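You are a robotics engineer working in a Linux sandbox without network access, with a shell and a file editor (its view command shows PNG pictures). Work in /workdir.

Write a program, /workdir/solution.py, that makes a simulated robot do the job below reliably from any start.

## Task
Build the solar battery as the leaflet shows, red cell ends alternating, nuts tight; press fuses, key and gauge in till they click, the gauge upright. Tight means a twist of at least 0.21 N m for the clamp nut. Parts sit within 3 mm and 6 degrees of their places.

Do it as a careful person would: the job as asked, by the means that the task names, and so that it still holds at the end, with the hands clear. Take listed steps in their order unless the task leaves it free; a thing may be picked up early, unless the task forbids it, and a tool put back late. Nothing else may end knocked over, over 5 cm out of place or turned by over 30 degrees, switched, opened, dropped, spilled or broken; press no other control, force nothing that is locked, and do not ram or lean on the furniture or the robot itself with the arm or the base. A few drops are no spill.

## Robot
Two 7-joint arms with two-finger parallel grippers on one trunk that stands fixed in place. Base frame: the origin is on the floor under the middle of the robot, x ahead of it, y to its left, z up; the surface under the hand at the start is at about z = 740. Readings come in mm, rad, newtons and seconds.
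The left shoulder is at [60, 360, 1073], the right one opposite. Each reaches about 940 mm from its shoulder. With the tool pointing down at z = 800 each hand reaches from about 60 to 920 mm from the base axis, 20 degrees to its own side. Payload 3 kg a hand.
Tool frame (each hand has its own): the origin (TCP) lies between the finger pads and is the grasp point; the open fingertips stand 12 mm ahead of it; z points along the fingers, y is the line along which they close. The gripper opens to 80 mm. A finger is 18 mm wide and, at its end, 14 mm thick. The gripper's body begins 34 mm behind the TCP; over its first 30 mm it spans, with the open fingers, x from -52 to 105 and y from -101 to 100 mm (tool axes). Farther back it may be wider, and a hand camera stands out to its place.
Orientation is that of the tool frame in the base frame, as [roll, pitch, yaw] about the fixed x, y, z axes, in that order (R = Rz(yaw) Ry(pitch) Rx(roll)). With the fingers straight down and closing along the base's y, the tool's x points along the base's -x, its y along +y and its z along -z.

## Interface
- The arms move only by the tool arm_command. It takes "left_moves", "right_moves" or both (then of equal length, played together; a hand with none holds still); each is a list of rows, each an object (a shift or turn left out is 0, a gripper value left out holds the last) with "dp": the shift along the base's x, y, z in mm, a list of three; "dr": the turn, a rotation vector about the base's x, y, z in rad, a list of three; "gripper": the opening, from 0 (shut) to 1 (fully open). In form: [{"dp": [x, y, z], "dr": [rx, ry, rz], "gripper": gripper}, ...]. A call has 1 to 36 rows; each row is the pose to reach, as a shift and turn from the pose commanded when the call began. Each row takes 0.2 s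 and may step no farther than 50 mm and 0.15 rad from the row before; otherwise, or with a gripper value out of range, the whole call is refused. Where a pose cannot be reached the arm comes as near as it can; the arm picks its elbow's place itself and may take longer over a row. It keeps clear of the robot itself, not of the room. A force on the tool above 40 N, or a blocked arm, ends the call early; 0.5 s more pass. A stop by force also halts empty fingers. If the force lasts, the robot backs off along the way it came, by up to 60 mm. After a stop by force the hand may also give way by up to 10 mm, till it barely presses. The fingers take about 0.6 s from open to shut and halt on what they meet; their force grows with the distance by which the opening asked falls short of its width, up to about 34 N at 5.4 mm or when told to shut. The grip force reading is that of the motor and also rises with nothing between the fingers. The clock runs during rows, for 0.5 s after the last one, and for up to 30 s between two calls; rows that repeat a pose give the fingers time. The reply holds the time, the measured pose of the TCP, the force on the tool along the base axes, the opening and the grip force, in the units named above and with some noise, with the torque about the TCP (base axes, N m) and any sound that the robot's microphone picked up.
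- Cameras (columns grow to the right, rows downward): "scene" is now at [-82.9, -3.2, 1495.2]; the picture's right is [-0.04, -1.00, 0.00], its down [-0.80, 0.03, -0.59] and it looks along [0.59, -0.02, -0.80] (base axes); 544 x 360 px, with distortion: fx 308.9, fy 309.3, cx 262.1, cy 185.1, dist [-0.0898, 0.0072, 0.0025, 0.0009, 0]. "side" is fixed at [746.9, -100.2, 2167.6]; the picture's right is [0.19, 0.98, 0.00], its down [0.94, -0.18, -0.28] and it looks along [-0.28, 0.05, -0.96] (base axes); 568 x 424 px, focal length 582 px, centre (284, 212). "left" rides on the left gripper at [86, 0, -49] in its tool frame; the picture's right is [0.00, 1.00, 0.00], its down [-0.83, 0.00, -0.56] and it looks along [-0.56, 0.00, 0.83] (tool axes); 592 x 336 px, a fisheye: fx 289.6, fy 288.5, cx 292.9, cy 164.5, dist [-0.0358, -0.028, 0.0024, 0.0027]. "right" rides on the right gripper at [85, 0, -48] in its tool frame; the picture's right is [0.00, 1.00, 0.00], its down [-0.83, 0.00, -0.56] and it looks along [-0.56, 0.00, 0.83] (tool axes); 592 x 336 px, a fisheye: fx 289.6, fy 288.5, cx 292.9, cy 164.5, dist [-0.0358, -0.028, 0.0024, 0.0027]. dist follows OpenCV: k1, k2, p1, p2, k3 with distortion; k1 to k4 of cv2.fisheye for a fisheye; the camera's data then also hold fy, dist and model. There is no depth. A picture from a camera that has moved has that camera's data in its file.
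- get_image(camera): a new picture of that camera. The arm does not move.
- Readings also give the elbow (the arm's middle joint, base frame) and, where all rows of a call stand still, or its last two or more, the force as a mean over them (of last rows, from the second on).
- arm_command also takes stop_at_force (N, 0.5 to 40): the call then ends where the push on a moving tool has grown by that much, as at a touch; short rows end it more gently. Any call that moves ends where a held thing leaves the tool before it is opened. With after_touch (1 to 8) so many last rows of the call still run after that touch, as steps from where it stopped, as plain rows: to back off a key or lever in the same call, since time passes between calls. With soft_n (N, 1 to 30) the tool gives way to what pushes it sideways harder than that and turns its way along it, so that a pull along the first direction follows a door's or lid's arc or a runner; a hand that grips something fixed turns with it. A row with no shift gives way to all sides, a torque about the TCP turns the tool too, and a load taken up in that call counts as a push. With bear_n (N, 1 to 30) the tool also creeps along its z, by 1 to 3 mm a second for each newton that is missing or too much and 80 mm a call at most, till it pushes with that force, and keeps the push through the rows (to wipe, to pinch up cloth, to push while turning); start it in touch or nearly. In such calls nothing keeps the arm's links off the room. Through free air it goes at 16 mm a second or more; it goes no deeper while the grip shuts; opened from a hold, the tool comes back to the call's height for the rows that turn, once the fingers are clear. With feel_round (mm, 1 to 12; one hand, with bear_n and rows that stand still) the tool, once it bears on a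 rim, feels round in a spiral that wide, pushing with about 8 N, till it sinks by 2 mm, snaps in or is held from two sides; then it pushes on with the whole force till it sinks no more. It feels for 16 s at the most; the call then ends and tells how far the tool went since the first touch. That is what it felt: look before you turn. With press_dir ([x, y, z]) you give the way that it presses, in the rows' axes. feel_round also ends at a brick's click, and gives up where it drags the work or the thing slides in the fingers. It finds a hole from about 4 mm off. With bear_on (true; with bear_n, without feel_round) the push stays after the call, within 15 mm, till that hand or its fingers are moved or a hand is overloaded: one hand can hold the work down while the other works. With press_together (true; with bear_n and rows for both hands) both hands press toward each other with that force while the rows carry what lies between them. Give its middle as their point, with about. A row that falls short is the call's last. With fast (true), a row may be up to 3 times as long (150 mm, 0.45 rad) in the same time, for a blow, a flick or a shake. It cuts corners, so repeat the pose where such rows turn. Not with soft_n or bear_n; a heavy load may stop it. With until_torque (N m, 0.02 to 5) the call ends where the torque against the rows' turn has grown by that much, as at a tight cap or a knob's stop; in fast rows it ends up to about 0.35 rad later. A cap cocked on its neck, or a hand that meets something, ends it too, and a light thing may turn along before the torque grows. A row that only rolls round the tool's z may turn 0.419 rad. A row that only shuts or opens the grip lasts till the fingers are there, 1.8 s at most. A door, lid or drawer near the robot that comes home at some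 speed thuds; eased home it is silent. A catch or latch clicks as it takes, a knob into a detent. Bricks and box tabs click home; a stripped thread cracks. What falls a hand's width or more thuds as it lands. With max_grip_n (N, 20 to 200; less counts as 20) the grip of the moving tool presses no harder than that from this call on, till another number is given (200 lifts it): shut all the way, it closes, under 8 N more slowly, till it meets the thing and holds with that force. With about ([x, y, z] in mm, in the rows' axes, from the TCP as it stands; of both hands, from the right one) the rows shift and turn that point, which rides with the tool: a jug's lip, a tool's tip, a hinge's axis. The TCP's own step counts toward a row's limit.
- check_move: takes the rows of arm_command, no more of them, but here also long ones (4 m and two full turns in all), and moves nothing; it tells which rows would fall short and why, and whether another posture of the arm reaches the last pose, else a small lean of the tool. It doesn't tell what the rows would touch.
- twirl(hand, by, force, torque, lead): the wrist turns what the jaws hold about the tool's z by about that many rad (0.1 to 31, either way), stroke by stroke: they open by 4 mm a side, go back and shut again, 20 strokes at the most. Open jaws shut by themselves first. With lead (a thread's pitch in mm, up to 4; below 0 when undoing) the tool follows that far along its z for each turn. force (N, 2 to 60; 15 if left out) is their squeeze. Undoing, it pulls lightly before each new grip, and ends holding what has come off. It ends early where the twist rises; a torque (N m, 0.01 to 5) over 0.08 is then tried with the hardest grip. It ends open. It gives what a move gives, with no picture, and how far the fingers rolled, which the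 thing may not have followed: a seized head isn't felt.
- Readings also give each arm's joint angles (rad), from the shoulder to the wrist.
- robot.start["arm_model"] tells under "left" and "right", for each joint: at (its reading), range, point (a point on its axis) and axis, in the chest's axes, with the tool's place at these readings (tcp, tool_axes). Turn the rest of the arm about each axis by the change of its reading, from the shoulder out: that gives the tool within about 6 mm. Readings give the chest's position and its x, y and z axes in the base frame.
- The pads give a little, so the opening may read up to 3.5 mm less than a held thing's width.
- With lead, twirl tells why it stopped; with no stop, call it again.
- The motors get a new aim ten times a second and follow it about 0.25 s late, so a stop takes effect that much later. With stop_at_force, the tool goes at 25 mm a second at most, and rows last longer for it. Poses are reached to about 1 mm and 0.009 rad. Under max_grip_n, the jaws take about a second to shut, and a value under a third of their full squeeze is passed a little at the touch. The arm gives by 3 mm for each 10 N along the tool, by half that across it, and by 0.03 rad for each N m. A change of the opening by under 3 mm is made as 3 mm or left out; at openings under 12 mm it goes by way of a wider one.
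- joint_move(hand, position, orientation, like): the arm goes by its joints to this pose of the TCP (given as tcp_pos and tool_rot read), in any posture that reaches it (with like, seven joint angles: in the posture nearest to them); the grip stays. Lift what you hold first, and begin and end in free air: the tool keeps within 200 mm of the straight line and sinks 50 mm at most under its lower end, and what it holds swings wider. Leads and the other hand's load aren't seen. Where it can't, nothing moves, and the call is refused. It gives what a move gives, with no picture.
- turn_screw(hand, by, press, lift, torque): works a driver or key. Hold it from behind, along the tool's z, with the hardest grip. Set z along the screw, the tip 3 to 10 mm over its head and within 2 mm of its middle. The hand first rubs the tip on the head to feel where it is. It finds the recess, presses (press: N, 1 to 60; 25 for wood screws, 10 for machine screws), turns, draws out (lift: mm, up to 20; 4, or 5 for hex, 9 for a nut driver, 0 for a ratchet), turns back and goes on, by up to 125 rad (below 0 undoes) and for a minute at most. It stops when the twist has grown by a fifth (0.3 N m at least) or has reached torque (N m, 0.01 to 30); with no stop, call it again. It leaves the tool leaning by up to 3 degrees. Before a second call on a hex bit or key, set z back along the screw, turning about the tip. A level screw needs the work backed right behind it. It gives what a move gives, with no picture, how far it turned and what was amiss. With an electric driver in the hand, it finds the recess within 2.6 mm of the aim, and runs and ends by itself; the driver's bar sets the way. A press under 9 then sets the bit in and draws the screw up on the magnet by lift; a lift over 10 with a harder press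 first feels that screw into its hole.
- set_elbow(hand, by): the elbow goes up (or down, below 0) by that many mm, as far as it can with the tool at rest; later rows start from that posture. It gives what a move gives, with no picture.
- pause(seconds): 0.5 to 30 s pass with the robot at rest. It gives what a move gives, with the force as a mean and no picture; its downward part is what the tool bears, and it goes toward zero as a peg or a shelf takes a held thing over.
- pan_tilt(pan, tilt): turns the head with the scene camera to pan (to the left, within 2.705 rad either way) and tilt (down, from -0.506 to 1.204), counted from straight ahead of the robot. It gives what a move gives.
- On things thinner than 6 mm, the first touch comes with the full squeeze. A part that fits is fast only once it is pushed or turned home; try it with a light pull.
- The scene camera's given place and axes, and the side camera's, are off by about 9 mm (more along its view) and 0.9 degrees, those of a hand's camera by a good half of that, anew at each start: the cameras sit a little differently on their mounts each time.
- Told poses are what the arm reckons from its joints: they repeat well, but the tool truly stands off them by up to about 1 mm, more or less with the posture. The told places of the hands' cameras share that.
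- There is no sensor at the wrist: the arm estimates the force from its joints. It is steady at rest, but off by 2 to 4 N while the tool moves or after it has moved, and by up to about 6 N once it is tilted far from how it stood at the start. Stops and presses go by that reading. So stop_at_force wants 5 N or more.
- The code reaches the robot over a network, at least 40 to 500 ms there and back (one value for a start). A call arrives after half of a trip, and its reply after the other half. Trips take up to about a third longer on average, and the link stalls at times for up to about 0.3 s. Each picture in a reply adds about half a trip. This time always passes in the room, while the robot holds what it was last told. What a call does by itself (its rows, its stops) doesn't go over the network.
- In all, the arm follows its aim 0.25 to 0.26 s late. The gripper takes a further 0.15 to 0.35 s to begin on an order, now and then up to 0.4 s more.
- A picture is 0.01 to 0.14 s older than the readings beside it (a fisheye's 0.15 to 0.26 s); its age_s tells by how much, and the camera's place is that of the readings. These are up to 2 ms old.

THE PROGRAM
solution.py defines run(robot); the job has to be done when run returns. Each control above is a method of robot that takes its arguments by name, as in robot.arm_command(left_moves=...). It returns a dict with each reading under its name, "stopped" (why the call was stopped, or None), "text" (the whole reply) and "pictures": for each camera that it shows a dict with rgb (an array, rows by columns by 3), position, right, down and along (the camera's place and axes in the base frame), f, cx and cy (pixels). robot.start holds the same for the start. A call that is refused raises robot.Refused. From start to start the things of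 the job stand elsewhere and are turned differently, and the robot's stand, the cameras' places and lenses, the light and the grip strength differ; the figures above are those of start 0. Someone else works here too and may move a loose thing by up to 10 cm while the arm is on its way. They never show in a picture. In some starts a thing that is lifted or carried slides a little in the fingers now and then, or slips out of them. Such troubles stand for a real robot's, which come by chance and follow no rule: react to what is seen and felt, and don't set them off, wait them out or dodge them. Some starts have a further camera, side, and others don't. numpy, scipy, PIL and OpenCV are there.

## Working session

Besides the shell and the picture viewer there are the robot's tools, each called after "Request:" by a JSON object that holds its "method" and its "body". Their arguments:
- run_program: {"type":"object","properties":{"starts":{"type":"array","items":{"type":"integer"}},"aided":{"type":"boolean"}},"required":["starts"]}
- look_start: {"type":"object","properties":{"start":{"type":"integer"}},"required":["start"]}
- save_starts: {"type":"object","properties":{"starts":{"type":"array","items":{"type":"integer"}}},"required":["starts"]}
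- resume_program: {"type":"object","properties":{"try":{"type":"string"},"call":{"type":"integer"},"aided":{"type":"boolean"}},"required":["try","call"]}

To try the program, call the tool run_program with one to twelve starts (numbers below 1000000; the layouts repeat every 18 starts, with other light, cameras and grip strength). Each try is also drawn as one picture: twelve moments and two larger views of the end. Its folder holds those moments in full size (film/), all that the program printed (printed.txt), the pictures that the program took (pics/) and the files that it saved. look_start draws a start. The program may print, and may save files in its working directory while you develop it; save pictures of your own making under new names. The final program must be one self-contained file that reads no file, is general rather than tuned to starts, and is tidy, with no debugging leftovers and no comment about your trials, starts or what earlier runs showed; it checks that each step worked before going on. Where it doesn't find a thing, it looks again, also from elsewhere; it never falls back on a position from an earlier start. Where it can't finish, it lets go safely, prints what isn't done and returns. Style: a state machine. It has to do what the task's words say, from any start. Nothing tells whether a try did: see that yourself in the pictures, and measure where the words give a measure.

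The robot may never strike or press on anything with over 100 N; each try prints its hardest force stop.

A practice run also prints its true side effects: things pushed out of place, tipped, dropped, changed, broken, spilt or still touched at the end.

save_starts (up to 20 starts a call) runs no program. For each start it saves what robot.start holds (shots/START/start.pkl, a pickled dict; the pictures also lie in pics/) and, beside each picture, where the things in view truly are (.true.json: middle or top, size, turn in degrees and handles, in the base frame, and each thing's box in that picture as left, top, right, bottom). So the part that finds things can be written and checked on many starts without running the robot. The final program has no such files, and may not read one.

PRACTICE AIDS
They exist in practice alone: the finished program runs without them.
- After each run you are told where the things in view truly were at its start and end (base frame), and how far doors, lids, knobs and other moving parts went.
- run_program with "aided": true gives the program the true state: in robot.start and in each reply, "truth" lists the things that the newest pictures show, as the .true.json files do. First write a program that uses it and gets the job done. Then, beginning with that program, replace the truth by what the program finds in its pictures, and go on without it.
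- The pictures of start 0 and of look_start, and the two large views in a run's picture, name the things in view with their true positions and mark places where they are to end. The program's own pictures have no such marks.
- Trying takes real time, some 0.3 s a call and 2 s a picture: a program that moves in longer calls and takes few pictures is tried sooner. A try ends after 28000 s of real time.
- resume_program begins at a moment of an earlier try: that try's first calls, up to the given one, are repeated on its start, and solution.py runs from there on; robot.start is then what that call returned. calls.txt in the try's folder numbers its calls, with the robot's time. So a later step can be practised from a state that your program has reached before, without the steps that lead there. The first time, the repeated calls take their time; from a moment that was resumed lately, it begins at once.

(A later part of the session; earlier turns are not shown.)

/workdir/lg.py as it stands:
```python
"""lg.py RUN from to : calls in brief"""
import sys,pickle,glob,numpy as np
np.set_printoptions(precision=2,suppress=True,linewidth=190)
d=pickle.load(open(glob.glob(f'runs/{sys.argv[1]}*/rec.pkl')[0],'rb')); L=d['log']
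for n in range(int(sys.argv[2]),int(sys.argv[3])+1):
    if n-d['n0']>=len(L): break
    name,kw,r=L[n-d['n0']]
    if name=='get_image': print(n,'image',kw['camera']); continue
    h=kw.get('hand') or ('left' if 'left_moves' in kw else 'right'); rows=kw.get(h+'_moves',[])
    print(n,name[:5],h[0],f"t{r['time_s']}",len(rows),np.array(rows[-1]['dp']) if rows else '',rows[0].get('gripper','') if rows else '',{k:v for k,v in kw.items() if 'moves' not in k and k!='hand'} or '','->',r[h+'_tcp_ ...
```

```bash
cd /workdir; cp -r src old/src_run045; grep -n "yellow" runs/045_start145/log.txt | head -3; awk '/yellow fuse at/{p=1} /key at/{p=0} p' runs/045_start145/log.txt | cut -c1-210 | grep -v "    case" | head -70; echo; awk '/pressure plate at/{p=1} /nut at/{p=0} p' runs/045_start101/log.txt | cut -c1-210 | grep -v "    case"
```

```text
52:@145 yellow fuse at [ 385. -129.  744.] right w29 p[-11.   0.  17.] z[0.96 0.   0.3 ] > w9 p[ 0.  0. 30.] z[ 0.  0. -1.] to [539.   6. 760.] yaw -1.6 cpu 49
60:yellow fuse: the yellow fuse is not where it was
63:    FOUND yellow fuse [ 564. -261.  745.] up [-1.   -0.01  0.01] 0.89
@145 yellow fuse at [ 385. -129.  744.] right w29 p[-11.   0.  17.] z[0.96 0.   0.3 ] > w9 p[ 0.  0. 30.] z[ 0.  0. -1.] to [539.   6. 760.] yaw -1.6 cpu 49
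    sight 150 [ 0.1 -0.8  0.7] [ 0.1  0.  -1.4] 0.85 
    sight 152 [ 0.1  0.2 -0.5] [ 0.5 -0.1  0.1] 0.8 
    sight 155 [ 0.  -0.1  0.2] [-0.1 -0.   0. ] 0.67 
    in hand 157 [-0.2  0.3 -0. ] roll 0.0 0.49 -0.18 
    slant -234.02 90.0 30.0
    in hand 160 [ 3.7  0.2 -1.1] roll 0.0 0.45 0.24 SLID
    sight 162 [0. 0. 0.] [0. 0. 0.] 0.14 NOT
yellow fuse: the yellow fuse is not where it was
    in hand 165 [-0.   0.1 -0. ] roll 0.0 0.51 -0.33 
    FOUND yellow fuse [ 564. -261.  745.] up [-1.   -0.01  0.01] 0.89
@180 yellow fuse at [ 564. -261.  745.] right w29 p[-10.   0.  12.] z[0.99 0.   0.15] > w9 p[ 0.  0. 30.] z[ 0.  0. -1.] to [539.   6. 760.] yaw -1.6 cpu 54
    sight 182 [ 0.1 -0.  -0.4] [-0.   0.1 -0.1] 0.9 
    sight 184 [ 0.  -0.  -0.2] [ 0.1 -0.3 -0.1] 0.87 
    sight 187 [-0.   0.1  0.1] [ 0.2 -0.2  0.2] 0.84 
    in hand 189 [-0.   0.4 -0. ] roll 0.0 0.75 -0.22 
      [190] arm_command: stopped in row 4 (right hand): the held thing left the tool
yellow fuse: the right arm was stopped: stopped in row 4 (right hand): the held thing left the tool; the commanded pose is now the measured one
    FOUND yellow fuse [ 549. -261.  744.] up [-1. -0. -0.] 0.85
@198 yellow fuse at [ 549. -261.  744.] right w29 p[-11.   0.  14.] z[0.96 0.   0.3 ] > w9 p[ 0.  0. 31.] z[ 0.   -0.15 -0.99] to [539.   6. 760.] yaw -1.6 cpu 59
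    sight 200 [-1.1  0.   1.1] [-0.  -0.1  0.3] 0.88 
    sight 202 [ 0.7  0.1 -1.1] [-0.1 -0.3 -0.2] 0.86 
    sight 205 [-0.3  0.1  0.5] [0.1 0.1 0. ] 0.8 
    in hand 207 [-0.3  0.4 -0. ] roll 0.0 0.76 -0.27 
    in hand 210 [0.1 0.1 0. ] roll 0.0 0.74 -0.11 
    sight 212 [0. 0. 0.] [0. 0. 0.] 0.37 NOT
yellow fuse: the yellow fuse is not where it was
    in hand 215 [ 0.1 -0.1  0. ] roll 0.0 0.55 -0.25 
    FOUND yellow fuse [ 460. -380.  744.] up [-1.   -0.03  0.  ] 0.83
@230 yellow fuse at [ 460. -380.  745.] right w29 p[-12.   0.  17.] z[0.9  0.   0.43] > w9 p[ 0. -0. 31.] z[-0.    0.15 -0.99] to [539.   6. 760.] yaw -1.6 cpu 64
    sight 232 [-0.6 -0.1 -0.1] [ 0.1 -0.1 -0. ] 0.85 
    sight 234 [ 0.2  0.2 -0.5] [ 0.3 -0.2  0.3] 0.83 
    sight 237 [ 0.  0. -0.] [0.3 0.  0. ] 0.73 
    in hand 239 [-0.   0.2 -0. ] roll 0.0 0.47 -0.36 
    slant -159.34 39.34 30.0
    in hand 242 [-0.   0.2 -0. ] roll 0.0 0.57 0.02 
    sight 245 [0. 0. 0.] [0. 0. 0.] 0.35 NOT
yellow fuse: the yellow fuse is not where it was
    in hand 249 [-0.2 -0.  -0. ] roll 0.0 0.51 -0.35 
    FOUND yellow fuse [ 520. -420.  745.] up [-1.   -0.01  0.01] 0.87
@264 yellow fuse at [ 520. -420.  745.] right w29 p[-11.   0.  11.] z[0.96 0.   0.3 ] > w9 p[ 0. -0. 31.] z[ 0.    0.15 -0.99] to [539.   6. 760.] yaw -1.6 cpu 69
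    sight 266 [-1.1 -0.6  0.8] [ 0.1 -0.1 -0.7] 0.8 
    sight 268 [ 0.5  0.5 -0.9] [ 0.1 -0.1  0.1] 0.83 
    sight 271 [ 0.   0.1 -0.1] [ 0.4 -0.1  0.2] 0.75 
    in hand 273 [-0.   0.3 -0. ] roll 0.0 0.67 -0.4 
    in hand 276 [-0.2 -0.  -0. ] roll 0.0 0.71 -0.06 
    sight 278 [0. 0. 0.] [0. 0. 0.] 0.4 NOT
yellow fuse: the yellow fuse is not where it was
    in hand 281 [-0.1  0.  -0. ] roll 0.0 0.65 -0.37 
    FOUND yellow fuse [ 481. -379.  745.] up [-1.   -0.   -0.01] 0.88
@297 yellow fuse at [ 481. -379.  745.] right w29 p[-12.   0.  23.] z[0.9  0.   0.43] > w9 p[-0.  0. 31.] z[ 0.   -0.15 -0.99] to [539.   6. 760.] yaw -1.6 cpu 74
    sight 299 [ 0.4 -1.2  0.9] [ 0.1  0.1 -0.1] 0.88 
    sight 301 [-0.6  0.8 -1.3] [ 0.6  0.4 -0.3] 0.83 
    sight 304 [ 0.1 -0.1  0.1] [ 0.3  0.1 -0.1] 0.73 
    in hand 306 [-0.   0.5 -0. ] roll 0.0 0.61 -0.17 
    slant -138.65 18.65 30.0
    in hand 309 [-0.4  0.1 -0. ] roll 0.0 0.68 -0.08 
    sight 312 [ 0.2 -0.5  1. ] [1.  0.8 0.2] 0.76 
    sight 314 [ 0.5 -0.2  0.6] [-0.9 -0.4  0.3] 0.77 
    sight 317 [ 0.6 -0.1  0.6] [-0.6 -0.7 -0.5] 0.89 
    in hand 321 [-0.1  0.4 -0. ] roll 0.0 0.53 -0.04 
    in hand 327 [ 0.  -0.1  0. ] roll 0.0 0.65 -0.02 
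    follow [ 0.14  0.12 -0.04 -0.    0.   -0.  ] [0.85, 0.85, 0.16]
    in hand 335 [ 0. -0.  0.] roll 0.0 0.69 -0.01 
    in hand 337 [-0.   0.1  0. ] roll 0.0 0.68 0.04 
    sunk [ 0.82 -0.5  14.01] [-2.2  0.6 -0.9]
      [340] arm_command: the left went: [-0.5, 3.0, -7.6] | stopped in row 3 (left hand): it sank and bears again, or is held from two sides
    felt [0.42 2.4  6.41] [-0.3  0.  -1.7]
      [342] arm_command: heard: snap
    pressed [0.92 1.   1.21] [-4.2  1.3  9. ]

@212 pressure plate at [342. 127. 746.] right w54 p[ 0.  1. 16.] z[ 0.   -0.3  -0.96] to [ 660. -260.  740.] yaw 1.6 cpu 58
    sight 217 [0.4 0.1 0.2] [0.1 0.1 0.1] 0.95 
    sight 219 [-0.   0.6 -0.1] [-0.1  0.   0. ] 0.95 
    sight 222 [-0.1 -0.2  0.3] [-0.1  1.1 -0.1] 0.87 
    in hand 224 [-0.4 -0.  -0. ] roll 0.0 0.85 -0.45 
    slant -177.8 57.8 30.0
    in hand 227 [-0.3  0.1 -0. ] roll 0.0 0.86 -0.46 
    sight 234 [-0.1  0.1  0.4] [-0.   0.3  0.2] 0.92 
@234 key at [ 346. -317.  751.] left w34 p[-8.  0. 23.] z[0.95 0.   0.31] > w9 p[ 0.  0. 34.] z[ 0.  0. -1.] to [440. 103. 756.] yaw 1.6 cpu 61
    sight 237 [-1.5 -0.9 -1. ] [-0.1  0.2 -0.3] 0.81 
    sight 239 [-0.1  0.3  0.1] [-0.   0.1 -0.1] 0.78 
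    sight 242 [-0.3  0.1  0.4] [0.1 0.3 0.2] 0.79 
    in hand 244 [-0.3  0.2 -0. ] roll 0.0 0.71 -0.11 
    slant -174.14 54.14 30.0
      [245] arm_command: heard: thud | stopped in row 8 (left hand): the held thing left the tool
key: the left arm was stopped: stopped in row 8 (left hand): the held thing left the tool; the commanded pose is now the measured one
    FOUND key [ 429. -316.  751.] up [-0.95  0.   -0.31] 0.74
@254 key at [ 429. -316.  751.] right w34 p[-7.  0. 20.] z[0.95 0.   0.31] > w9 p[ 0.  0. 34.] z[ 0.  0. -1.] to [440. 103. 756.] yaw -1.6 cpu 66
    sight 256 [ 0.9  0.3 -0.6] [0.  0.1 0.4] 0.75 
    sight 258 [ 0.1  0.1 -0.1] [-0.   0.3  0.3] 0.77 
    sight 261 [-0.3  0.1  0.4] [-0.   0.1 -0.5] 0.75 
    in hand 263 [-0.2  0.2 -0. ] roll 0.0 0.74 -0.09 
    in hand 266 [-0. -0. -0.] roll 0.0 0.74 -0.05 
    sight 268 [-2.9 -1.   1.4] [ 0.8  1.3 -0.1] 0.77 
    sight 270 [-0.5 -0.2  0.1] [-0.8  0.7  0.1] 0.76 
    sight 273 [-0.   0.  -0.3] [-0.6  1.3 -0.1] 0.7 
    in hand 277 [ 0.   0.1 -0. ] roll 0.0 0.69 -0.01 
    in hand 285 [-0.   0.2 -0. ] roll 0.0 0.61 0.11 
    in hand 287 [-0.   0.1 -0. ] roll 0.0 0.61 0.15 
    sunk [-0.13  0.09 21.23] [-0.8  0.9  0.9]
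      [290] arm_command: the left went: [0.0, 1.6, -15.8] | heard: snap | stopped in row 3 (left hand): it sank and bears again, or is held from two sides
    felt [0.07 1.59 5.43] [1.1 0.  0.3]
    pressed [0.07 1.29 5.13] [ 0.4 -0.9  2.4]
    check [ 0.   -0.49  0.44] [ 0.7  0.1 -0.1] 0.75 
@297 gauge at [ 372. -182.  753.] left w38 p[ 0.  0. 28.] z[ 0.  0. -1.] to [439.  49. 758.] yaw -0.8 cpu 70
    sight 302 [-1.4 -1.2 -0.1] [ 0.1  0.  -1. ] 0.83 
    sight 304 [-0.2  0.1 -0.2] [ 0.  0. -0.] 0.83 
    sight 307 [-0.1 -0.1  0. ] [-0.2 -0.1 -0. ] 0.82 
    in hand 309 [-0.1  0.4  0. ] roll 0.0 0.78 -0.26 
    slant -149.12 29.12 30.0
    in hand 313 [-0.2 -0.2 -0. ] roll 0.0 0.78 -0.28 
    in hand 315 [0.2 0.  0. ] roll 0.0 0.79 -0.28 
    sunk [0.28 0.18 0.97] [-0.9 -0.5  0.5]
      [318] arm_command: heard: snap
    pressed [ 0.78 -0.32 -1.13] [-1.5 -1.   5.8]
    check [ 0.4  -0.25 -0.32] [ 0. -0. -0.] 0.87 
@323 insulating plate at [463. 522. 783.] left w8 p[-19.  -0.  70.] z[ 0.3   0.   -0.96] to [520. 193. 748.] yaw -0.0 cpu 75
    sight 325 [ 0.1  0.1 -0.3] [-0.   0.  -0.2] 0.88 
    sight 327 [ 0.   0.1 -1. ] [0.  0.  0.3] 0.91 
    sight 330 [ 0.2  0.  -0.2] [ 0.1 -0.  -0.1] 0.88 
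    in hand 332 [-0.1  0.1 -0. ] roll 0.0 0.79 0.01 
    in hand 335 [-0. -0. -0.] roll 0.0 0.81 -0.02 
    in hand 337 [0.1 0.  0. ] roll 0.0 0.81 -0.03 
    sunk [ 0.8   0.01 -0.97] [-0.5  0.9  0.5]
    follow [-0.25 -0.03 -0.4  -0.    0.   -0.  ] [0.86, 0.23, 0.86, 0.27]
    check [ 0.22 -0.01 -0.15] [-0.1  0.1  0. ] 0.89 
@351 insulating plate at [463. 477. 783.] left w58 p[-0.  0. 69.] z[ 0.   -0.15 -0.99] to [519. 149. 748.] yaw -1.6 cpu 81
    sight 353 [ 0.3  0.2 -0.3] [ 0.1 -0.  -0.1] 0.78 
    sight 355 [ 0.  -0.2 -0.2] [ 0.  -0.1 -0.2] 0.84 
    sight 358 [-0.1 -0.1  0.1] [-0.2  0.1  0. ] 0.79 
    in hand 360 [-0.1  0.3 -0. ] roll 0.0 0.55 -0.03 
    in hand 363 [-0.2 -0.1 -0. ] roll 0.0 0.75 -0.09 
    in hand 365 [-0.1  0.2 -0. ] roll 0.0 0.71 0.02 
    sunk [ 0.14 -0.26 -0.06] [-0.4  1.7  1.3]
    check [-0.03  0.23  0.07] [ 0.  -0.6  0.1] 0.82 
@371 insulating plate at [463. 432. 783.] left w58 p[ 0. -0. 69.] z[-0.    0.15 -0.99] to [519. 105. 748.] yaw -1.6 cpu 83
    sight 373 [-0.1 -0.  -0.9] [-0.1  0.  -0.2] 0.89 
    sight 375 [ 0.1 -0.2 -0. ] [-0.1  0.1 -0.1] 0.84 
    sight 378 [0.1 0.2 0.6] [-0.1 -0.  -0.2] 0.78 
    in hand 380 [-0.1 -0.   0. ] roll 0.0 0.67 -0.1 
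    in hand 383 [-0.1 -0.1 -0. ] roll 0.0 0.78 -0.1 
    in hand 385 [-0.2 -0.1  0. ] roll 0.0 0.83 -0.06 
    sunk [-0.1  -0.28  0.19] [-0.3  1.1  1.2]
    check [-0.18  0.78 -0.06] [ 0.5 -0.4  0.4] 0.87 
@391 cell at [614. 327. 799.] left w52 p[ 0.  0. 96.] z[ 0.  0. -1.] to [520. 215. 748.] yaw -1.6 cpu 86
    sight 394 [-0.2  0.6 -1.6] [ 0.  -0.1 -0.2] 0.87 
    sight 396 [ 0.2 -0.2  0.7] [ 0.  -0.1 -0.2] 0.84 
    sight 399 [-0.1  0.1  0.4] [ 0.3  0.  -0. ] 0.82 
    in hand 401 [-0.2  0.3 -0. ] roll 0.0 0.86 -0.23 
    in hand 405 [-0.2 -0.1  0. ] roll 0.0 0.82 -0.2 
    in hand 407 [-0.  0.  0.] roll 0.0 0.75 -0.21 
    sunk [ 0.48 -0.48  0.18] [-0.3  1.5 -2.2]
    check [ 0.2  -0.23  0.09] [-0.7 -0.1  0.1] 0.81 
@413 cell at [445. 627. 799.] left w52 p[-0.  1. 98.] z[ 0.   -0.3  -0.96] to [519. 171. 748.] yaw -1.6 cpu 90
    sight 415 [ 0.9 -0.6 -1.2] [-0.  -0.1 -1.8] 0.81 
    sight 417 [ 0.2  0.  -0.2] [-0.   0.1  0.2] 0.79 
    sight 420 [0.  0.1 0.3] [-0.   0.  -0.1] 0.77 
    in hand 422 [-0.1  0.3 -0. ] roll 0.0 0.78 -0.16 
    in hand 425 [-0.2 -0.  -0. ] roll 0.0 0.78 -0.16 
    in hand 427 [ 0.   0.1 -0. ] roll 0.0 0.69 -0.14 
    sunk [ 0.29 -0.08 -0.99] [-0.1  1.2 -2.2]
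    check [ 0.08  0.52 -0.3 ] [ 0.8  0.4 -0.6] 0.69 
@433 cell at [627. 477. 799.] left w52 p[ 0.  0. 96.] z[ 0.  0. -1.] to [519. 127. 748.] yaw -1.6 cpu 92
    sight 435 [-1.1 -0.  -1.8] [0.  0.1 1. ] 0.87 
    sight 437 [ 0.  -0.1  0.8] [-0.1  0.3  0.1] 0.84 
    sight 440 [ 0.  -0.1  0.5] [ 0.1  0.1 -0.7] 0.83 
    in hand 442 [-0.2  0.3 -0. ] roll 0.0 0.84 -0.18 
    in hand 445 [-0.1 -0.1 -0. ] roll 0.0 0.84 -0.18 
    in hand 447 [ 0.  0. -0.] roll 0.0 0.71 -0.22 
    sunk [ 0.64 -0.44 -0.49] [-0.6  1.6 -2.2]
    check [1.28 1.24 0.65] [ 1.2 -0.6  0.3] 0.7 
@453 cell at [369. 359. 799.] right w52 p[ 0.  0. 97.] z[ 0.   -0.15 -0.99] to [519.  83. 748.] yaw 1.6 cpu 95
    sight 456 [-0.6  0.8 -0.7] [ 0.1 -0.  -0. ] 0.88 
    sight 458 [0.1 0.  0.4] [ 0.1  0.1 -0. ] 0.86 
    sight 461 [-0.  -0.1  0.7] [0.2 0.2 0.4] 0.85 
    in hand 463 [-0.1  0.2 -0. ] roll 0.0 0.87 -0.29 
    slant -152.2 32.2 30.0
    in hand 466 [ 0.1 -0.   0. ] roll 0.0 0.82 -0.23 
    in hand 468 [-0. -0. -0.] roll 0.0 0.75 -0.17 
    sunk [ 0.46  0.95 29.77] [-0.1 -0.5 -3.3]
      [471] arm_command: the right went: [0.2, -1.1, 0.0]
    felt [ 0.46 -1.15 -0.13] [-7.5  4.1  2.1]
    check [ 0.52  1.32 -0.51] [-0.1 -0.1 -0.3] 0.82 
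@476 link at [338. -48. 749.] left w15 p[ 0.  0. 17.] z[ 0.  0. -1.] to [535. 193. 855.] yaw -1.6 cpu 98
    sight 479 [-1.1 -0.6 -0.3] [ 0.1 -0.2 -0.5] 0.86 
    sight 481 [0.2 0.2 0.5] [-0.  -0.3  0. ] 0.86 
    sight 484 [-0.3 -0.2 -0.5] [ 0.1 -0.1 -0.1] 0.8 
    in hand 486 [0.1 0.1 0. ] roll 0.0 0.76 -0.18 
    slant -181.91 61.91 30.0
    in hand 489 [-0.  0. -0.] roll 0.0 0.73 -0.1 
    in hand 491 [0.  0.2 0. ] roll 0.0 0.7 -0.14 
    sunk [0.36 0.38 1.54] [-0.7  2.5  0.5]
    check [-0.41  0.98  2.27] [-0.4  0.3 -0.4] 0.8 
@497 link at [ 452. -186.  749.] left w15 p[ 0.  0. 17.] z[ 0.  0. -1.] to [504. 149. 855.] yaw -1.6 cpu 100
    sight 500 [-1.7 -0.7  0.2] [ 0.1  0.2 -0.7] 0.86 
    sight 502 [ 0.   0.1 -0.2] [-0.1  0.2  0.2] 0.87 
    sight 505 [0.  0.1 0. ] [ 0.   0.1 -0.4] 0.85 
    in hand 507 [ 0.2 -0.   0. ] roll 0.0 0.74 -0.09 
    in hand 510 [0.1 0.4 0. ] roll 0.0 0.67 -0.11 
    in hand 512 [0. 0. 0.] roll 0.0 0.71 -0.16 
    sunk [-0.08 -0.18  1.65] [0.6 1.2 0.8]
    check [-0.08  0.27  2.02] [ 0.   0.5 -0.1] 0.78 
@518 link at [ 269. -251.  749.] right w18 p[ 1.  0. 21.] z[-0.43 -0.   -0.9 ] to [ 360. -120.  740.] yaw -3.1 cpu 103
    sight 521 [-0.7 -0.  -1. ] [-0.  -0.1  0.8] 0.86 
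    sight 523 [1.2 0.1 1.4] [ 0.1 -0.1 -0.3] 0.79 
    sight 526 [-0.1 -0.  -0.1] [-0.   0.2 -0.1] 0.71 
    in hand 528 [-0.1  0.5 -0. ] roll 0.0 0.59 -0.06 
    slant -247.75 90.0 30.0
    in hand 532 [-0.5  0.1 -0. ] roll 0.0 0.7 -0.11 
    sight 539 [-0.8  0.3 -0.1] [-0.1 -0.1  0.3] 0.77 
@539 link at [ 359. -120.  749.] left w15 p[ 0.  0. 18.] z[ 0.   -0.15 -0.99] to [534. 105. 855.] yaw -1.6 cpu 105
    sight 543 [-0.8 -0.   0.3] [0.3 0.  0.1] 0.91 
    sight 545 [0.  0.3 0.4] [ 0.2 -0.1 -0.2] 0.86 
    sight 548 [ 0.  -0.2 -0.4] [-0.1 -0.1 -0. ] 0.77 
    in hand 550 [0.2 0.2 0. ] roll 0.0 0.72 -0.12 
    slant -159.85 39.85 30.0
    in hand 553 [-0.2  0.1 -0. ] roll 0.0 0.75 -0.05 
    in hand 555 [ 0.   0.1 -0. ] roll 0.0 0.74 -0.02 
    sunk [0.03 0.4  2.04] [-0.7  1.5  1.3]
    check [-0.04  0.03  1.42] [0.5 0.2 0.1] 0.79 
@561 red terminal at [434. -26. 761.] left w12 p[ 0.  0. 35.] z[ 0.  0. -1.] to [505. 215. 855.] yaw -0.0 cpu 108
    sight 563 [-1.1 -1.  -0.3] [-0.1 -0.  -0. ] 0.8 
    sight 565 [ 0.3  0.1 -0.9] [-0. -0.  0.] 0.8 
    sight 568 [-0.3  0.1  0.4] [-0.   0.1 -0. ] 0.76 
    in hand 570 [-0.   0.1 -0. ] roll 0.0 0.78 -0.09 
    in hand 573 [-0.1 -0.  -0. ] roll 0.0 0.77 -0.11 
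    in hand 575 [-0.   0.2  0. ] roll 0.0 0.77 -0.12 
    sunk [0.22 0.   0.88] [-0.6  2.1  1.5]
    check [0.3  0.04 0.43] [ 0.6  1.1 -0. ] 0.75 
@581 black terminal at [ 424. -122.  761.] left w12 p[ 0.  0. 35.] z[ 0.  0. -1.] to [504.  83. 855.] yaw -2.1 cpu 111
    sight 585 [-0.5  0.1  0.2] [ 0. -0.  0.] 0.78 
    sight 587 [-0.1 -0.1 -0. ] [0.1 0.  0. ] 0.81 
    sight 590 [-0.1 -0.3 -0.4] [ 0.2 -0.   0. ] 0.79 
    in hand 592 [-0.   0.3 -0. ] roll 0.0 0.73 -0.1 
    in hand 595 [-0.1 -0.1 -0. ] roll 0.0 0.7 -0.06 
    in hand 597 [ 0. -0. -0.] roll 0.0 0.7 -0.1 
    sunk [0.7  0.33 1.6 ] [0.6 0.8 2.4]
    check [ 0.01 -0.67  0.45] [-0.1  0.4 -0. ] 0.76 
@603 pressure plate at [ 660. -260.  746.] right w54 p[ 0.  0. 14.] z[ 0.  0. -1.] to [519. 149. 875.] yaw 1.6 cpu 113
    sight 608 [ 0.3 -0.3 -0.1] [ 0.1 -0.2  0.1] 0.96 
    sight 610 [0. 0. 0.] [0. 0. 0.] 0.59 NOT
pressure plate: the pressure plate is not where it was
    FOUND pressure plate [ 672. -325.  747.] up [0. 0. 1.] 0.88
@617 pressure plate at [ 672. -325.  747.] right w54 p[ 0. -0. 16.] z[-0.    0.15 -0.99] to [519. 149. 875.] yaw 1.6 cpu 116
    sight 622 [ 0.3 -0.4 -0.5] [ 0.2 -0.1  0. ] 0.96 
    sight 624 [-0.1  0.  -0.1] [-0.  0.  0.] 0.95 
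    sight 627 [-0.   0.   0.2] [ 0.  -0.2 -0. ] 0.88 
    in hand 629 [-0.1  0.3 -0. ] roll 0.0 0.74 -0.36 
    slant 155.41 -35.41 30.0
    in hand 633 [ 0.1 -0.   0. ] roll 0.0 0.91 -0.43 
    in hand 635 [0.1 0.1 0. ] roll 0.0 0.92 -0.42 
    sunk [-0.02  1.44 14.87] [ 1.1  1.5 -1.6]
      [638] arm_command: the right went: [0.3, 0.5, 0.0] | stopped in row 3 (right hand): it sank and bears again, or is held from two sides
    felt [ 0.38  1.94 14.67] [ 1.1 -2.1  0.7]
pressure plate: it does not go in
    in hand 642 [1.2 0.4 5.8] roll 0.0 0.2 0.19 SLID
    FOUND pressure plate [ 661. -260.  746.] up [ 0. -0.  1.] 0.95
@659 pressure plate at [ 661. -260.  746.] right w54 p[-0.  0. 16.] z[ 0.   -0.15 -0.99] to [519. 149. 875.] yaw 1.6 cpu 120
    sight 661 [-0.2  0.2  0.1] [0.1 0.  0. ] 0.95 
    sight 663 [ 0.1 -0.  -0. ] [ 0.  -0.1 -0. ] 0.95 
    sight 666 [-0.1 -0.1  0.1] [-0.1  0.2 -0. ] 0.82 
    in hand 668 [-0.4  0.4  0. ] roll 0.0 0.84 -0.0 
    slant 142.69 -22.69 30.0
    in hand 671 [-0.  -0.1 -0. ] roll 0.0 0.7 0.03 
    follow [ 0.38  1.16  0.01 -0.    0.    0.  ] [0.25, 0.09, 0.24, 0.16]
    in hand 680 [-0.2  0.1  0. ] roll 0.0 0.82 -0.0 
    in hand 682 [-0.1 -0.   0. ] roll 0.0 0.87 -0.01 
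    sunk [0.62 0.4  1.29] [0.  1.4 0.6]
    check [0.51 0.37 1.23] [-0.  -1.1  0.3] 0.93 
```

```bash
cd /workdir; cat vw.py; cat devrun.py | head -90
```

```text
"""vw.py RUN n n n ... [z=zoom] [raw] : the hand pictures with the believed things, cropped round the fingers"""
from dev import *
R=Run(sys.argv[1]); ns=[int(a) for a in sys.argv[2:] if a.isdigit()]; z=[float(a[2:]) for a in sys.argv if a.startswith('z=')]; ims=[]
for n in ns:
    v=R.view(n); sc=z[0] if z else 1
    im=draw(v,[] if 'raw' in sys.argv else R.things(n),scale=sc,flip=False)
    if z: im=im[-int(min(336,400/sc*1.0)*sc):,int(293*sc)-200:int(293*sc)+200] if 'top' not in sys.argv else im[:400,int(293*sc)-200:int(293*sc)+200]
    im=np.ascontiguousarray(im); cv2.putText(im,str(n),(4,16),0,0.55,(255,255,0),2); ims.append(im)
c=3 if z else 2
while len(ims)%c: ims.append(ims[0]*0)
cv2.imwrite('tmp/a.png',np.vstack([np.hstack(ims[i:i+c]) for i in range(0,len(ims),c)])[...,::-1])

# ================= development only =================
import sys, pickle as _pk, time as _tm, traceback as _tb, base64 as _b64, zlib as _zl
np.set_printoptions(precision=2,suppress=True,linewidth=170)
SNAP=None; STOP_AFTER=99; OFFLINE=False
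_ALL=[FULL_RACK,CASE,BLOCK,RACK,LEAFLET,KEY,GAUGE,INSULATOR,CELL,LINK,PRESSURE_PLATE,NUT,*FUSES.values(),*TERMINALS.values()]
_print=print; _lines=[]
def print(*a,**k):
    if ': in place' in str(a[0]): return
    if sys.exc_info()[0] and issubclass(sys.exc_info()[0],(ArithmeticError,LookupError,ValueError)): _lines.append('    BUG '+_tb.format_exc()[-900:]); _lines.append('BUG')
    _lines.append(' '.join(str(x) for x in a))
    if OFFLINE: _print(*a,**k)
def note(*a): print('   ',*[round(x,2) if isinstance(x,float) else x for x in a])
class Recorder:
    def __init__(s,robot,start=None,n=0):
        s._r=robot; s.start=dict(start or {},**robot.start); s.Refused=robot.Refused; s.n=s.n0=n; s.log=[('start',{},s.strip(s.start))]; s.snaps={}; s.events=[]
    def strip(s,r): return {k:({c:{a:b for a,b in p.items() if a!='rgb'} for c,p in v.items()} if k=='pictures' else v) for k,v in r.items()}
    def __getattr__(s,name):
        if name.startswith('_'): raise AttributeError(name)
        f=getattr(s._r,name)
        def call(**kw):
            s.n+=1
            r=f(**kw); s.log.append((name,kw,s.strip(r)))
            t=' | '.join(l for l in r.get('text','').split('\n') if l and not l.startswith(('time_s','left_','right_','chest','head pan','left joints','right joints','taken')))
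            for a,b in (('the force on the tool changed by as much as was asked',''),('; the commanded pose now lies on the row\'s line, as far along as the tool got',''),('; the commanded pose is now the measured one',''),('tool went since the first touch','went')): t=t.replace(a,b)
            t=__import__("re").sub(r"stops so far: \d+, the hardest at \d+ N( \| )?","",t)
            if t and not t.endswith('hand): '): print(f'      [{s.n}] {name}:',t[:300])
            return r
        return call
    def dump(s):
        if not OFFLINE: _pk.dump(dict(log=s.log,snaps=s.snaps,n0=s.n0,events=s.events),open('rec.pkl','wb'))
def snapshot(j):
    ix=lambda t:None if t is None or t not in j.things else j.things.index(t)
    return dict(n=j.robot.n,start={k:v for k,v in j.robot.start.items() if k!='pictures'},things=[(t.shape.name,t.T.copy(),t.fitted) for t in j.things],
      steps=[(ix(s.part),s.troubles) for s in j.steps],lost=[(t.shape.name,t.T.copy()) for t in j.lost],on_table=np.packbits(j.on_table),
      arms=[dict(mount=a.lens.mount,greens=list(a.lens.greens),ready=a.ready,T=a.T,joints=a.joints,opening=a.opening) for a in j.arms])
def restore(j,d):
    by={s.name:s for s in _ALL}
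    j.things=[Thing(by[n],T,f) for n,T,f in d['things']]; j.case=j.things[0]; j.on_table=np.unpackbits(d['on_table'])[:len(CHART_X)*len(CHART_Y)]>0
    j.lost=[Thing(by[n],T) for n,T in d.get('lost',())]
    for s,(i,t) in zip(j.steps,d['steps']): s.part=None if i is None else j.things[i]; s.troubles=t
    for a,e in zip(j.arms,d['arms']):
        a.lens.mount=e['mount']; a.lens.greens=list(e['greens'])
        for k in ('ready','T','joints','opening'):
            if k in e: setattr(a,k,e[k])
def _wrap(name):
    f=getattr(Job,name)
    def g(j):
        if name=='choose':
            j.robot.snaps[j.robot.n]=snapshot(j)
            if sum(s.part is not None for s in j.steps)>=STOP_AFTER: print('STOP at call',j.robot.n); return None
        n=j.robot.n; r=f(j)
        if name=='choose' and j.plan and r==j.approach:
            p=j.plan; gd=lambda g:f"w{g.width:.0f} p{g.T[:3,3].round(0)} z{g.T[:3,2].round(2)}"+' rough'*g.rough
            print(f'@{n} {p.part.shape.name} at {p.part.middle.round(0)} {p.holds[0].arm.name} '+' > '.join(gd(h.grip) for h in p.holds)+f' to {p.target[:3,3].round(0)} yaw {yaw_and_tilt(p.target@p.holds[-1].grip.T)[0]:.1f} cpu {_tm.process_time():.0f}')
        return r
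    g.__name__=name; setattr(Job,name,g)
_wrap('choose')
_look=Mover.look
def _dev_look(j,arm):
    v=_look(j,arm); v.n=j.robot.n
    j.robot.events.append((v.n,arm.name,[(t.shape.name,t.T.copy()) for t in j.things],[(a.T,a.opening) for a in j.arms],arm.lens.mount.copy(),list(arm.lens.greens)))
    return v
Mover.look=_dev_look
_sight=Job.sighted
def _dev_sight(j,part,leeway,*a):
    T=part.T; ok=_sight(j,part,leeway,*a)
    e=pose_error(part.shape,part.T,T)
    note('sight',j.views[-1].n,e[:3].round(1),np.degrees(e[3:]).round(1),judged(part.shape,part.T,j.views[-2:],j.around(part)).quality,'' if ok else 'NOT')
    return ok
Job.sighted=_dev_sight
_disc=Job.discover
def _dev_disc(j,views):
    old=list(j.things); _disc(j,views)
    for t in j.things:
        if t not in old: note('FOUND',t.shape.name,t.middle.round(0),'up',t.T[2,:3].round(2),t.quality)
    if j.missing(): note('MISSING',[s.name for s in j.missing()])
Job.discover=_dev_disc
def run(robot):
    d=SNAP and _pk.loads(_zl.decompress(_b64.b64decode(SNAP)))
    robot=Recorder(robot,d and d['start'],d['n'] if d else 0)
    try:
        job=Job(robot)
        if d: restore(job,d)
        job.run(job.choose if d else job.find_case)
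    except Exception: print(_tb.format_exc()[-1500:])
    finally:
        robot.dump(); print('calls',robot.n,'cpu',round(_tm.process_time()),'done',sum(s.part is not None for s in job.steps),'troubles',[(s.shape.name,s.troubles) for s in job.steps if s.troubles])
        if not OFFLINE: open('log.txt','w').write('\n'.join(_lines)+'\n'); _print('\n'.join([l for l in _lines if l[0] not in ' @'][-8:]))
```

```bash
cd /workdir; export OMP_NUM_THREADS=1 OPENBLAS_NUM_THREADS=1; python3 vw.py 045_start145 162 212 245 278 312 314; python3 lg.py 045_start145 208 213 | cut -c1-150; python3 lg.py 045_start145 308 313 | cut -c1-150
```

```text
208 arm_c r t422.0 6 [  0.   0. 110.]   -> [544.6, -260.8, 865.9]  F [3.1, 2.7, -1.8] w 28.2 31.2 
209 arm_c r t428.7 29 [ 11.47  50.39 208.88]   -> [556.7, -210.7, 1074.7]  F [2.1, 1.3, -0.6] w 28.2 31.0 
210 image right
211 arm_c l t433.6 18 [ 139.32 -690.3   101.27] 0.3375  -> [559.9, -201.2, 1181.7]  F [-1.2, 0.2, -1.9] w 27.5 0.0 
212 image left
213 arm_c l t439.0 18 [-139.9   691.11 -101.7 ]   -> [419.5, 490.3, 1080.0]  F [-0.9, -0.9, -2.7] w 27.5 0.1 
308 arm_c r t644.4 30 [ 60.88 164.8  209.08]   -> [556.0, -211.5, 1074.6]  F [2.9, 0.2, 1.5] w 28.2 30.9 
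309 image right
310 arm_c l t650.4 23 [ 118.73 -588.26   79.39] 0.3375  -> [538.4, -98.5, 1158.8]  F [-1.0, 1.1, -1.6] w 27.5 0.0 
311 arm_c l t652.3 6 [  20.77 -101.86   14.29] 0.3375  -> [559.8, -200.9, 1173.8]  F [-1.8, 0.2, -1.2] w 27.5 0.0 
312 image left
313 arm_c l t654.3 3 [ -0.21  -0.16 -49.73]   -> [558.9, -200.6, 1124.1]  F [-1.4, -0.2, -1.7] w 27.5 0.0 
```

View /workdir/tmp/a.png

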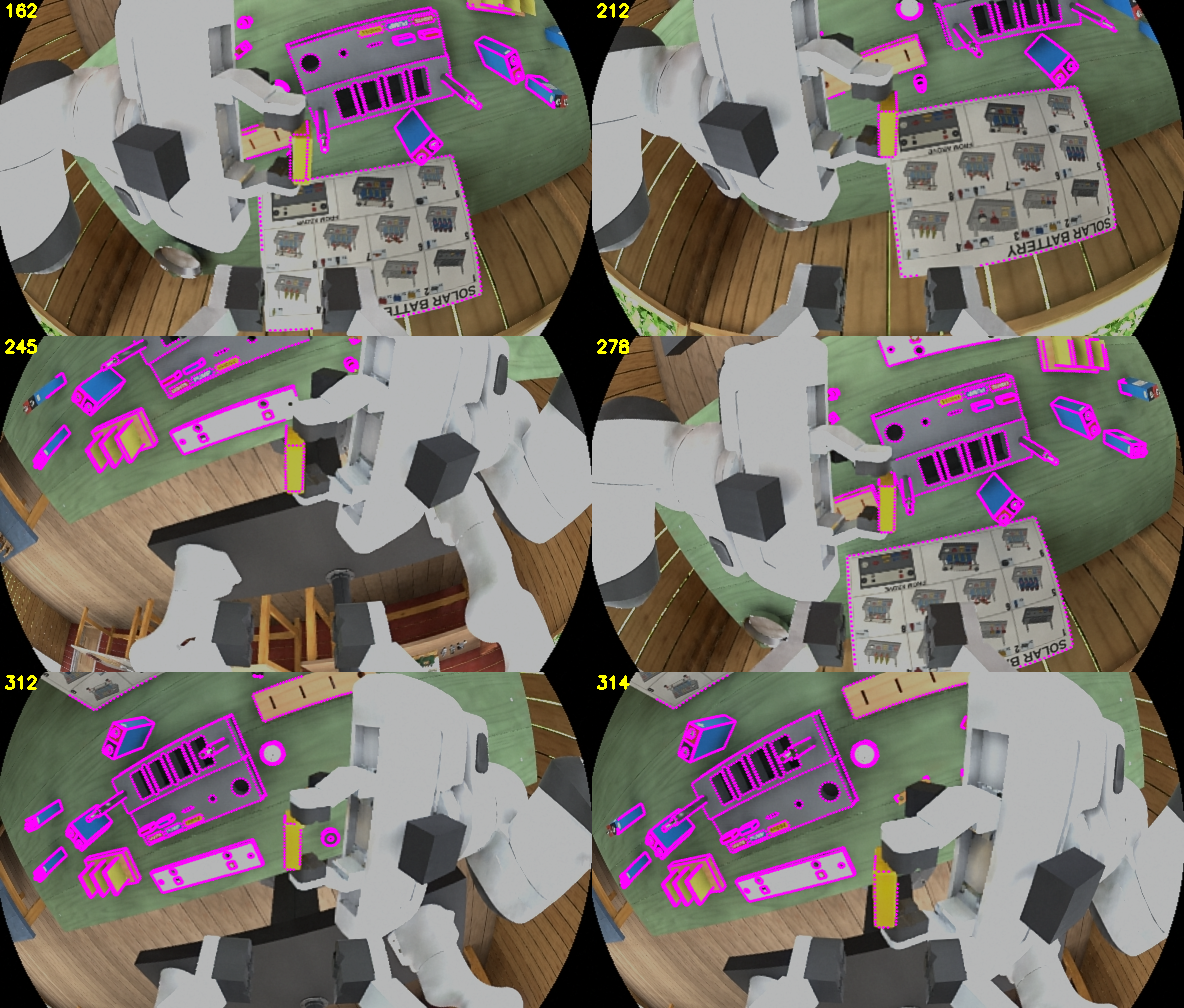

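```bash
cd /workdir; grep -n "^def \|^class " src/d_vision.py src/g_finder.py; sed -n '/^def edge_match/,/^def fit/p;/^def colour_match/,/^def [a-z_]*(/p;/^def judged/,/^def [a-z_]*(/p' src/d_vision.py | head -120; sed -n 1,60p dev.py
```

```text
src/d_vision.py:5:def ramp(value, zero, one):
src/d_vision.py:9:def band(value, a, b, c, d):
src/d_vision.py:13:class Lens:
src/d_vision.py:29:class View:
src/d_vision.py:163:class Edges:
src/d_vision.py:171:def edge_points(view, shape, T, others):
src/d_vision.py:183:def ridge_match(shape, T, views, others, shifts, most=300):
src/d_vision.py:194:def moved(slopes, shifts):
src/d_vision.py:199:def thinned(items, most):
src/d_vision.py:205:def snapped(shape, T, views, others, shifts, turns):
src/d_vision.py:213:def find_edges(view, shape, T, others, reach):
src/d_vision.py:234:def weights(edges, reach):
src/d_vision.py:241:class Leeway:
src/d_vision.py:258:def pose_rows(edges, middle):
src/d_vision.py:262:def pose_error(shape, T, expected):
src/d_vision.py:266:def nudged(shape, T, step):
src/d_vision.py:270:def fit(shape, expected, views, leeway, others=(), reaches=(5, 4, 3, 2, 2, 1.5, 1.5)):
src/d_vision.py:285:def edge_match(shape, T, views, others=()):
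src/d_vision.py:292:def calibrate(lens, views, things, reaches):
src/d_vision.py:319:def colour_match(shape, T, views, others=(), shifts=np.zeros((1, 3)), most=260):
src/d_vision.py:339:def resting(shape, axes, at, level):
src/d_vision.py:345:def placements(shape, rest, at, level, views, others, radius, turns):
src/d_vision.py:363:def find_case(view):
src/d_vision.py:387:def calibrate_on_case(lens, views):
src/g_finder.py:11:class Chart:
src/g_finder.py:126:def best_views(views, point, things, count):
src/g_finder.py:138:def judged(shape, T, views, things):
src/g_finder.py:145:def turns_of(shape, rest, step):
src/g_finder.py:153:def examine(shape, rest, at, level, views, things):
src/g_finder.py:168:def settled(guess, views, things):
src/g_finder.py:176:def propped(rough, views, things):
src/g_finder.py:195:def is_gone(thing, view, others):
src/g_finder.py:203:def juts_out(thing, view, others):
src/g_finder.py:212:def in_fingers(part, tool, view):
src/g_finder.py:231:def overlap(a, b):
src/g_finder.py:240:def find_leaflet(views, case):
src/g_finder.py:251:def dial_ink(x, y):
src/g_finder.py:261:def dial_upward(T, views, things):
src/g_finder.py:280:def head_found(T, views, things):
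src/g_finder.py:288:def oriented(thing, views, things):
def edge_match(shape, T, views, others=()):
    """The share of the shape's edge points in sight that lie on an edge of the picture, and their number."""
    found = [find_edges(view, shape, T, others, 2) for view in views]
    hits = np.concatenate([[], *(e.trust * np.exp(-0.5 * (e.offset / 0.7) ** 2) for e in found)])
    return hits.sum() / max(len(hits), 1), len(hits)


def calibrate(lens, views, things, reaches):
    """Fits a camera's mount together with the standing things that its views show."""
    starts, n = [thing.T for thing in things], len(things)
    mount_stiffness = np.diag(1 / MOUNT_SPREAD ** 2)
    for reach in reaches:
        normal, pull = np.zeros((6 * n + 6, 6 * n + 6)), np.zeros(6 * n + 6)
        normal[:6, :6], pull[:6] = mount_stiffness, -mount_stiffness @ lens.mount
        for k, (thing, start) in enumerate(zip(things, starts)):
            own = np.arange(6 * k + 6, 6 * k + 12)
            stiffness = Leeway((30, 30, 0.5), (0.001, 0.001, 0.5)).stiffness()
            normal[np.ix_(own, own)] += stiffness
            pull[own] -= stiffness @ pose_error(thing.shape, thing.T, start)
            for view in views:
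                edges = find_edges(view, thing.shape, thing.T, [t for t in things if t is not thing], reach)
                of_mount = -pose_rows(edges, view.eye) @ np.kron(np.eye(2), view.told[:3, :3])
                rows, used = np.hstack([of_mount, pose_rows(edges, thing.middle)]), np.r_[0:6, own]
                weighted = rows.T * weights(edges, reach)
                normal[np.ix_(used, used)] += weighted @ rows
                pull[used] += weighted @ edges.offset
        step = np.linalg.solve(normal, pull)
        lens.mount = lens.mount + step[:6]
        for k, thing in enumerate(things):
            thing.T = nudged(thing.shape, thing.T, step[6 * k + 6:6 * k + 12])


# ---------------------------------------------------------------- poses from colour

def colour_match(shape, T, views, others=(), shifts=np.zeros((1, 3)), most=260):
def colour_match(shape, T, views, others=(), shifts=np.zeros((1, 3)), most=260):
    """For each shift of the pose: the pixels that have the shape's colours, and the pixels that it covers."""
    """For each shift of the pose: the pixels that have the shape's colours, and the pixels that it covers."""
    good, covered = np.zeros(len(shifts)), 0.0
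    good, covered = np.zeros(len(shifts)), 0.0
    for view in views:
    for view in views:
        eye = apply(inv(T), view.eye)
        eye = apply(inv(T), view.eye)
        facing = np.sum(unit(eye - shape.skin) * shape.normal, 1)
        facing = np.sum(unit(eye - shape.skin) * shape.normal, 1)
        k = thinned(np.flatnonzero(facing > 0.1), most)
        k = thinned(np.flatnonzero(facing > 0.1), most)
        stride = np.sum(facing > 0.1) / max(len(k), 1)
        stride = np.sum(facing > 0.1) / max(len(k), 1)
        k = k[~shape.hides(shape.skin[k] + 0.3 * shape.normal[k], eye)]
        k = k[~shape.hides(shape.skin[k] + 0.3 * shape.normal[k], eye)]
        points = apply(T, shape.skin[k] + 0.3 * shape.normal[k])
        points = apply(T, shape.skin[k] + 0.3 * shape.normal[k])
        seen = view.sees(points, others)
        seen = view.sees(points, others)
        if seen.any():
        if seen.any():
            k, points = k[seen], points[seen]
            k, points = k[seen], points[seen]
            pixels, slopes = view.slopes(points)
            pixels, slopes = view.slopes(points)
            area = stride * shape.area[k] * facing[k] * (view.focal[0] / length(points - view.eye)) ** 2
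            area = stride * shape.area[k] * facing[k] * (view.focal[0] / length(points - view.eye)) ** 2
            good += view.likeness(pixels + moved(slopes, shifts), shape.paint[k]) @ area
            good += view.likeness(pixels + moved(slopes, shifts), shape.paint[k]) @ area
            covered += area.sum()
            covered += area.sum()
    return good, covered
    return good, covered




def resting(shape, axes, at, level):
def resting(shape, axes, at, level):
    """The pose in which the shape, turned so, lies on a level with its middle over a point."""
    T = pose(axes=axes)
    return shifted(T, [*(at[:2] - apply(T, shape.middle)[:2]), level - apply(T, shape.hull)[:, 2].min()])


def placements(shape, rest, at, level, views, others, radius, turns):
    """The shape in one of its rests at each turn about the vertical, shifted to where its colours fit best.

    It is not shifted into another thing of its colour.
    """
    stride = max(radius / 5, 1.5)
    shifts = lattice(*[np.arange(-radius, radius + 0.1, stride)] * 2, [0])
    middles, found = apply(resting(shape, rest, at, level), shape.middle) + shifts, []
    taken = sum(thing.shape.distance(apply(inv(thing.T), middles)) < 0.4 * np.min(shape.high - shape.low)
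                for thing in others if thing.shape.colour == shape.colour)
    for turn in turns:
        T = resting(shape, rot(Z * turn) @ rest, at, level)
        good, covered = colour_match(shape, T, views, others, shifts)
        good = np.where(taken, 0, good)
        found.append((2 * good.max() - covered, shifted(T, shifts[good.argmax()])))
    return found


def find_case(view):
    """The case's rough pose, from its grey deck and dark pockets amid the table; None if the view doesn't show it."""
    grid = lattice(np.arange(200, 950, 5.0), np.arange(-500, 550, 5.0), [TABLE_Z + 36])
    pixels = view.project(grid)
    maps = {c: (view.likeness(pixels, COLOURS.index(c)) * view.inside(pixels)).reshape(150, -1)
            for c in ("table", "grey", "black")}
    maps["pocket"], maps["around"] = maps["black"] * (1 - maps["grey"] / 2), 1 - np.maximum(maps["grey"], maps["black"])
    around = lattice(*[np.arange(-200, 201, 5.0)] * 2, [0])
    guesses = []
    for turn in np.arange(-0.8, 0.81, 0.08):
        x, y, _ = (around @ rot(Z * turn)).T
        body = (np.abs(x + 38) < 75) & (np.abs(y) < 125)
        pockets = (np.abs(x) < 27) & (np.abs(y) < 80)
        zones = {"grey": body & ~pockets, "pocket": pockets, "around": ~body & (np.abs(x + 45) < 110) & (np.abs(y) < 150)}
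        score = np.prod([cv2.filter2D(maps[c], -1, zone.reshape(81, 81) / zone.sum()) for c, zone in zones.items()], 0)
        guesses.append((score.max(), pose([*grid[score.argmax(), :2], TABLE_Z], rot(Z * turn))))
    T = max(guesses, key=lambda guess: guess[0])[1]
    shifts = lattice(*[np.arange(-24, 25, 3.0)] * 2, np.arange(-18, 19, 6.0))
    T = snapped(CASE, T, [view], (), shifts, np.arange(-0.2, 0.21, 0.025))
    T = fit(CASE, T, [view], UNCALIBRATED, reaches=(3, 3, 2, 2, 2))
    match, count = edge_match(CASE, T, [view])
import glob,pickle,sys,time
_src=''.join(open(f).read() for f in sorted(glob.glob('/workdir/src/*.py')))
open('/workdir/tmp/_all.py','w').write(_src)
exec(compile(_src,'/workdir/tmp/_all.py','exec'))
from geo import mosaic,lab,grid
np.set_printoptions(precision=2,suppress=True,linewidth=170)
def draw(view,things,scale=2,others=(),crop=None,flip=True):
    im=cv2.resize(np.clip(view.image,0,255).astype(np.uint8),None,fx=scale,fy=scale,interpolation=cv2.INTER_CUBIC)
    allp=[]
    for t in things:
        P=apply(t.T,t.shape.contours(apply(inv(t.T),view.eye))[0])
        P=P[view.sees(P+0.5*unit(view.eye-P),[o for o in list(things)+list(others) if o is not t])]
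        uv=(view.project(P)+0.5)*scale-0.5; allp.append(uv)
        for u,v in uv: cv2.circle(im,(int(round(u*4)),int(round(v*4))),3,(255,0,255),-1,cv2.LINE_AA,2)
    if crop is not None:
        c=((view.project(np.array(crop[0],float))+0.5)*scale).astype(int); r=crop[1]
        im=cv2.getRectSubPix(im,(2*r,2*r),(float(c[0]),float(c[1])))
    return np.ascontiguousarray(im[::-1,::-1]) if flip and view.fisheye else im
PAL=np.array([(0,90,0),(255,0,0),(255,130,0),(255,255,0),(160,255,60),(0,80,255),(190,140,100),(90,0,110),(128,128,128),(255,255,255),(0,255,255),(0,255,255)])
def classes(view):
    c=view.colours[:10]; return (PAL[c.argmax(0)]*(c.max(0)[...,None]/255)).astype(np.uint8)
def tool_of(reply,name):
    return pose(reply[name+'_tcp_pos'],Rotation.from_euler('xyz',reply[name+'_tool_rot']).as_matrix()),reply[name+'_grip_width']
def load_views(run):
    """-> start, lenses, list of (camera, View, call no)"""
    L=pickle.load(open(f'runs/{run}/rec.pkl','rb'))
    lenses={k:Lens() for k in ('left','right','scene','side')}; hands={}; out=[]
    for n,(name,kw,r) in enumerate(L):
        for a in ('left','right'):
            if a+'_tcp_pos' in r: hands[a]=tool_of(r,a)
        for cam,p in (r.get('pictures') or {}).items():
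            out.append((cam,View(p,lenses[cam],list(hands.values())),n))
    return L[0][2],lenses,out
def truth(k):
    seen={}
    for f in glob.glob(f'shots/{k}/pics/*.true.json'):
        for t in __import__('json').load(open(f))['things']: seen[(t['name'],tuple(t['centre']))]=t
    return list(seen.values())
import os
SURVEYS={k:f'006_start{k}' for k in (0,1,2)}|{k:f'008_start{k}' for k in (3,4,5,6,8,11,14,16)}
def survey(k):
    s,lenses,V=load_views(SURVEYS[k]); f=f'tmp/cal{k}.pkl'
    if not os.path.exists(f):
        d={}
        for cam in ('right','left'):
            case=calibrate_on_case(lenses[cam],[v for c,v,n in V if c==cam and n>0][-7:]); d[cam]=(lenses[cam].mount,case.T)
        pickle.dump(d,open(f,'wb'))
    d=pickle.load(open(f,'rb'))
    for cam in d: lenses[cam].mount=d[cam][0]
    views=[v for c,v,n in V if c in d and n>0]
    T=d['right'][1].copy(); T[2,3]=TABLE_Z
    return s,V,views,Thing(CASE,fit(CASE,T,views,STANDING,reaches=(3,2,1.5)))
ALL=[FULL_RACK,CASE,BLOCK,RACK,LEAFLET,KEY,GAUGE,INSULATOR,CELL,LINK,PRESSURE_PLATE,NUT,*FUSES.values(),*TERMINALS.values()]
BYNAME={s.name:s for s in ALL}
def saved(k): return [Thing(BYNAME[n],T,quality=q) for n,T,q in pickle.load(open(f'tmp/things{k}.pkl','rb'))]
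class Run:
    """a recorded try: view(n) and the things as the program believed them at that call"""
    def __init__(s,name):
        s.dir=glob.glob(f'/workdir/runs/{name}*')[0]; d=pickle.load(open(s.dir+'/rec.pkl','rb')); s.log=d['log']; s.n0=d['n0']; s.snaps=d['snaps']; s.ev={e[0]:e for e in d['events']}
        s.pics={}
```

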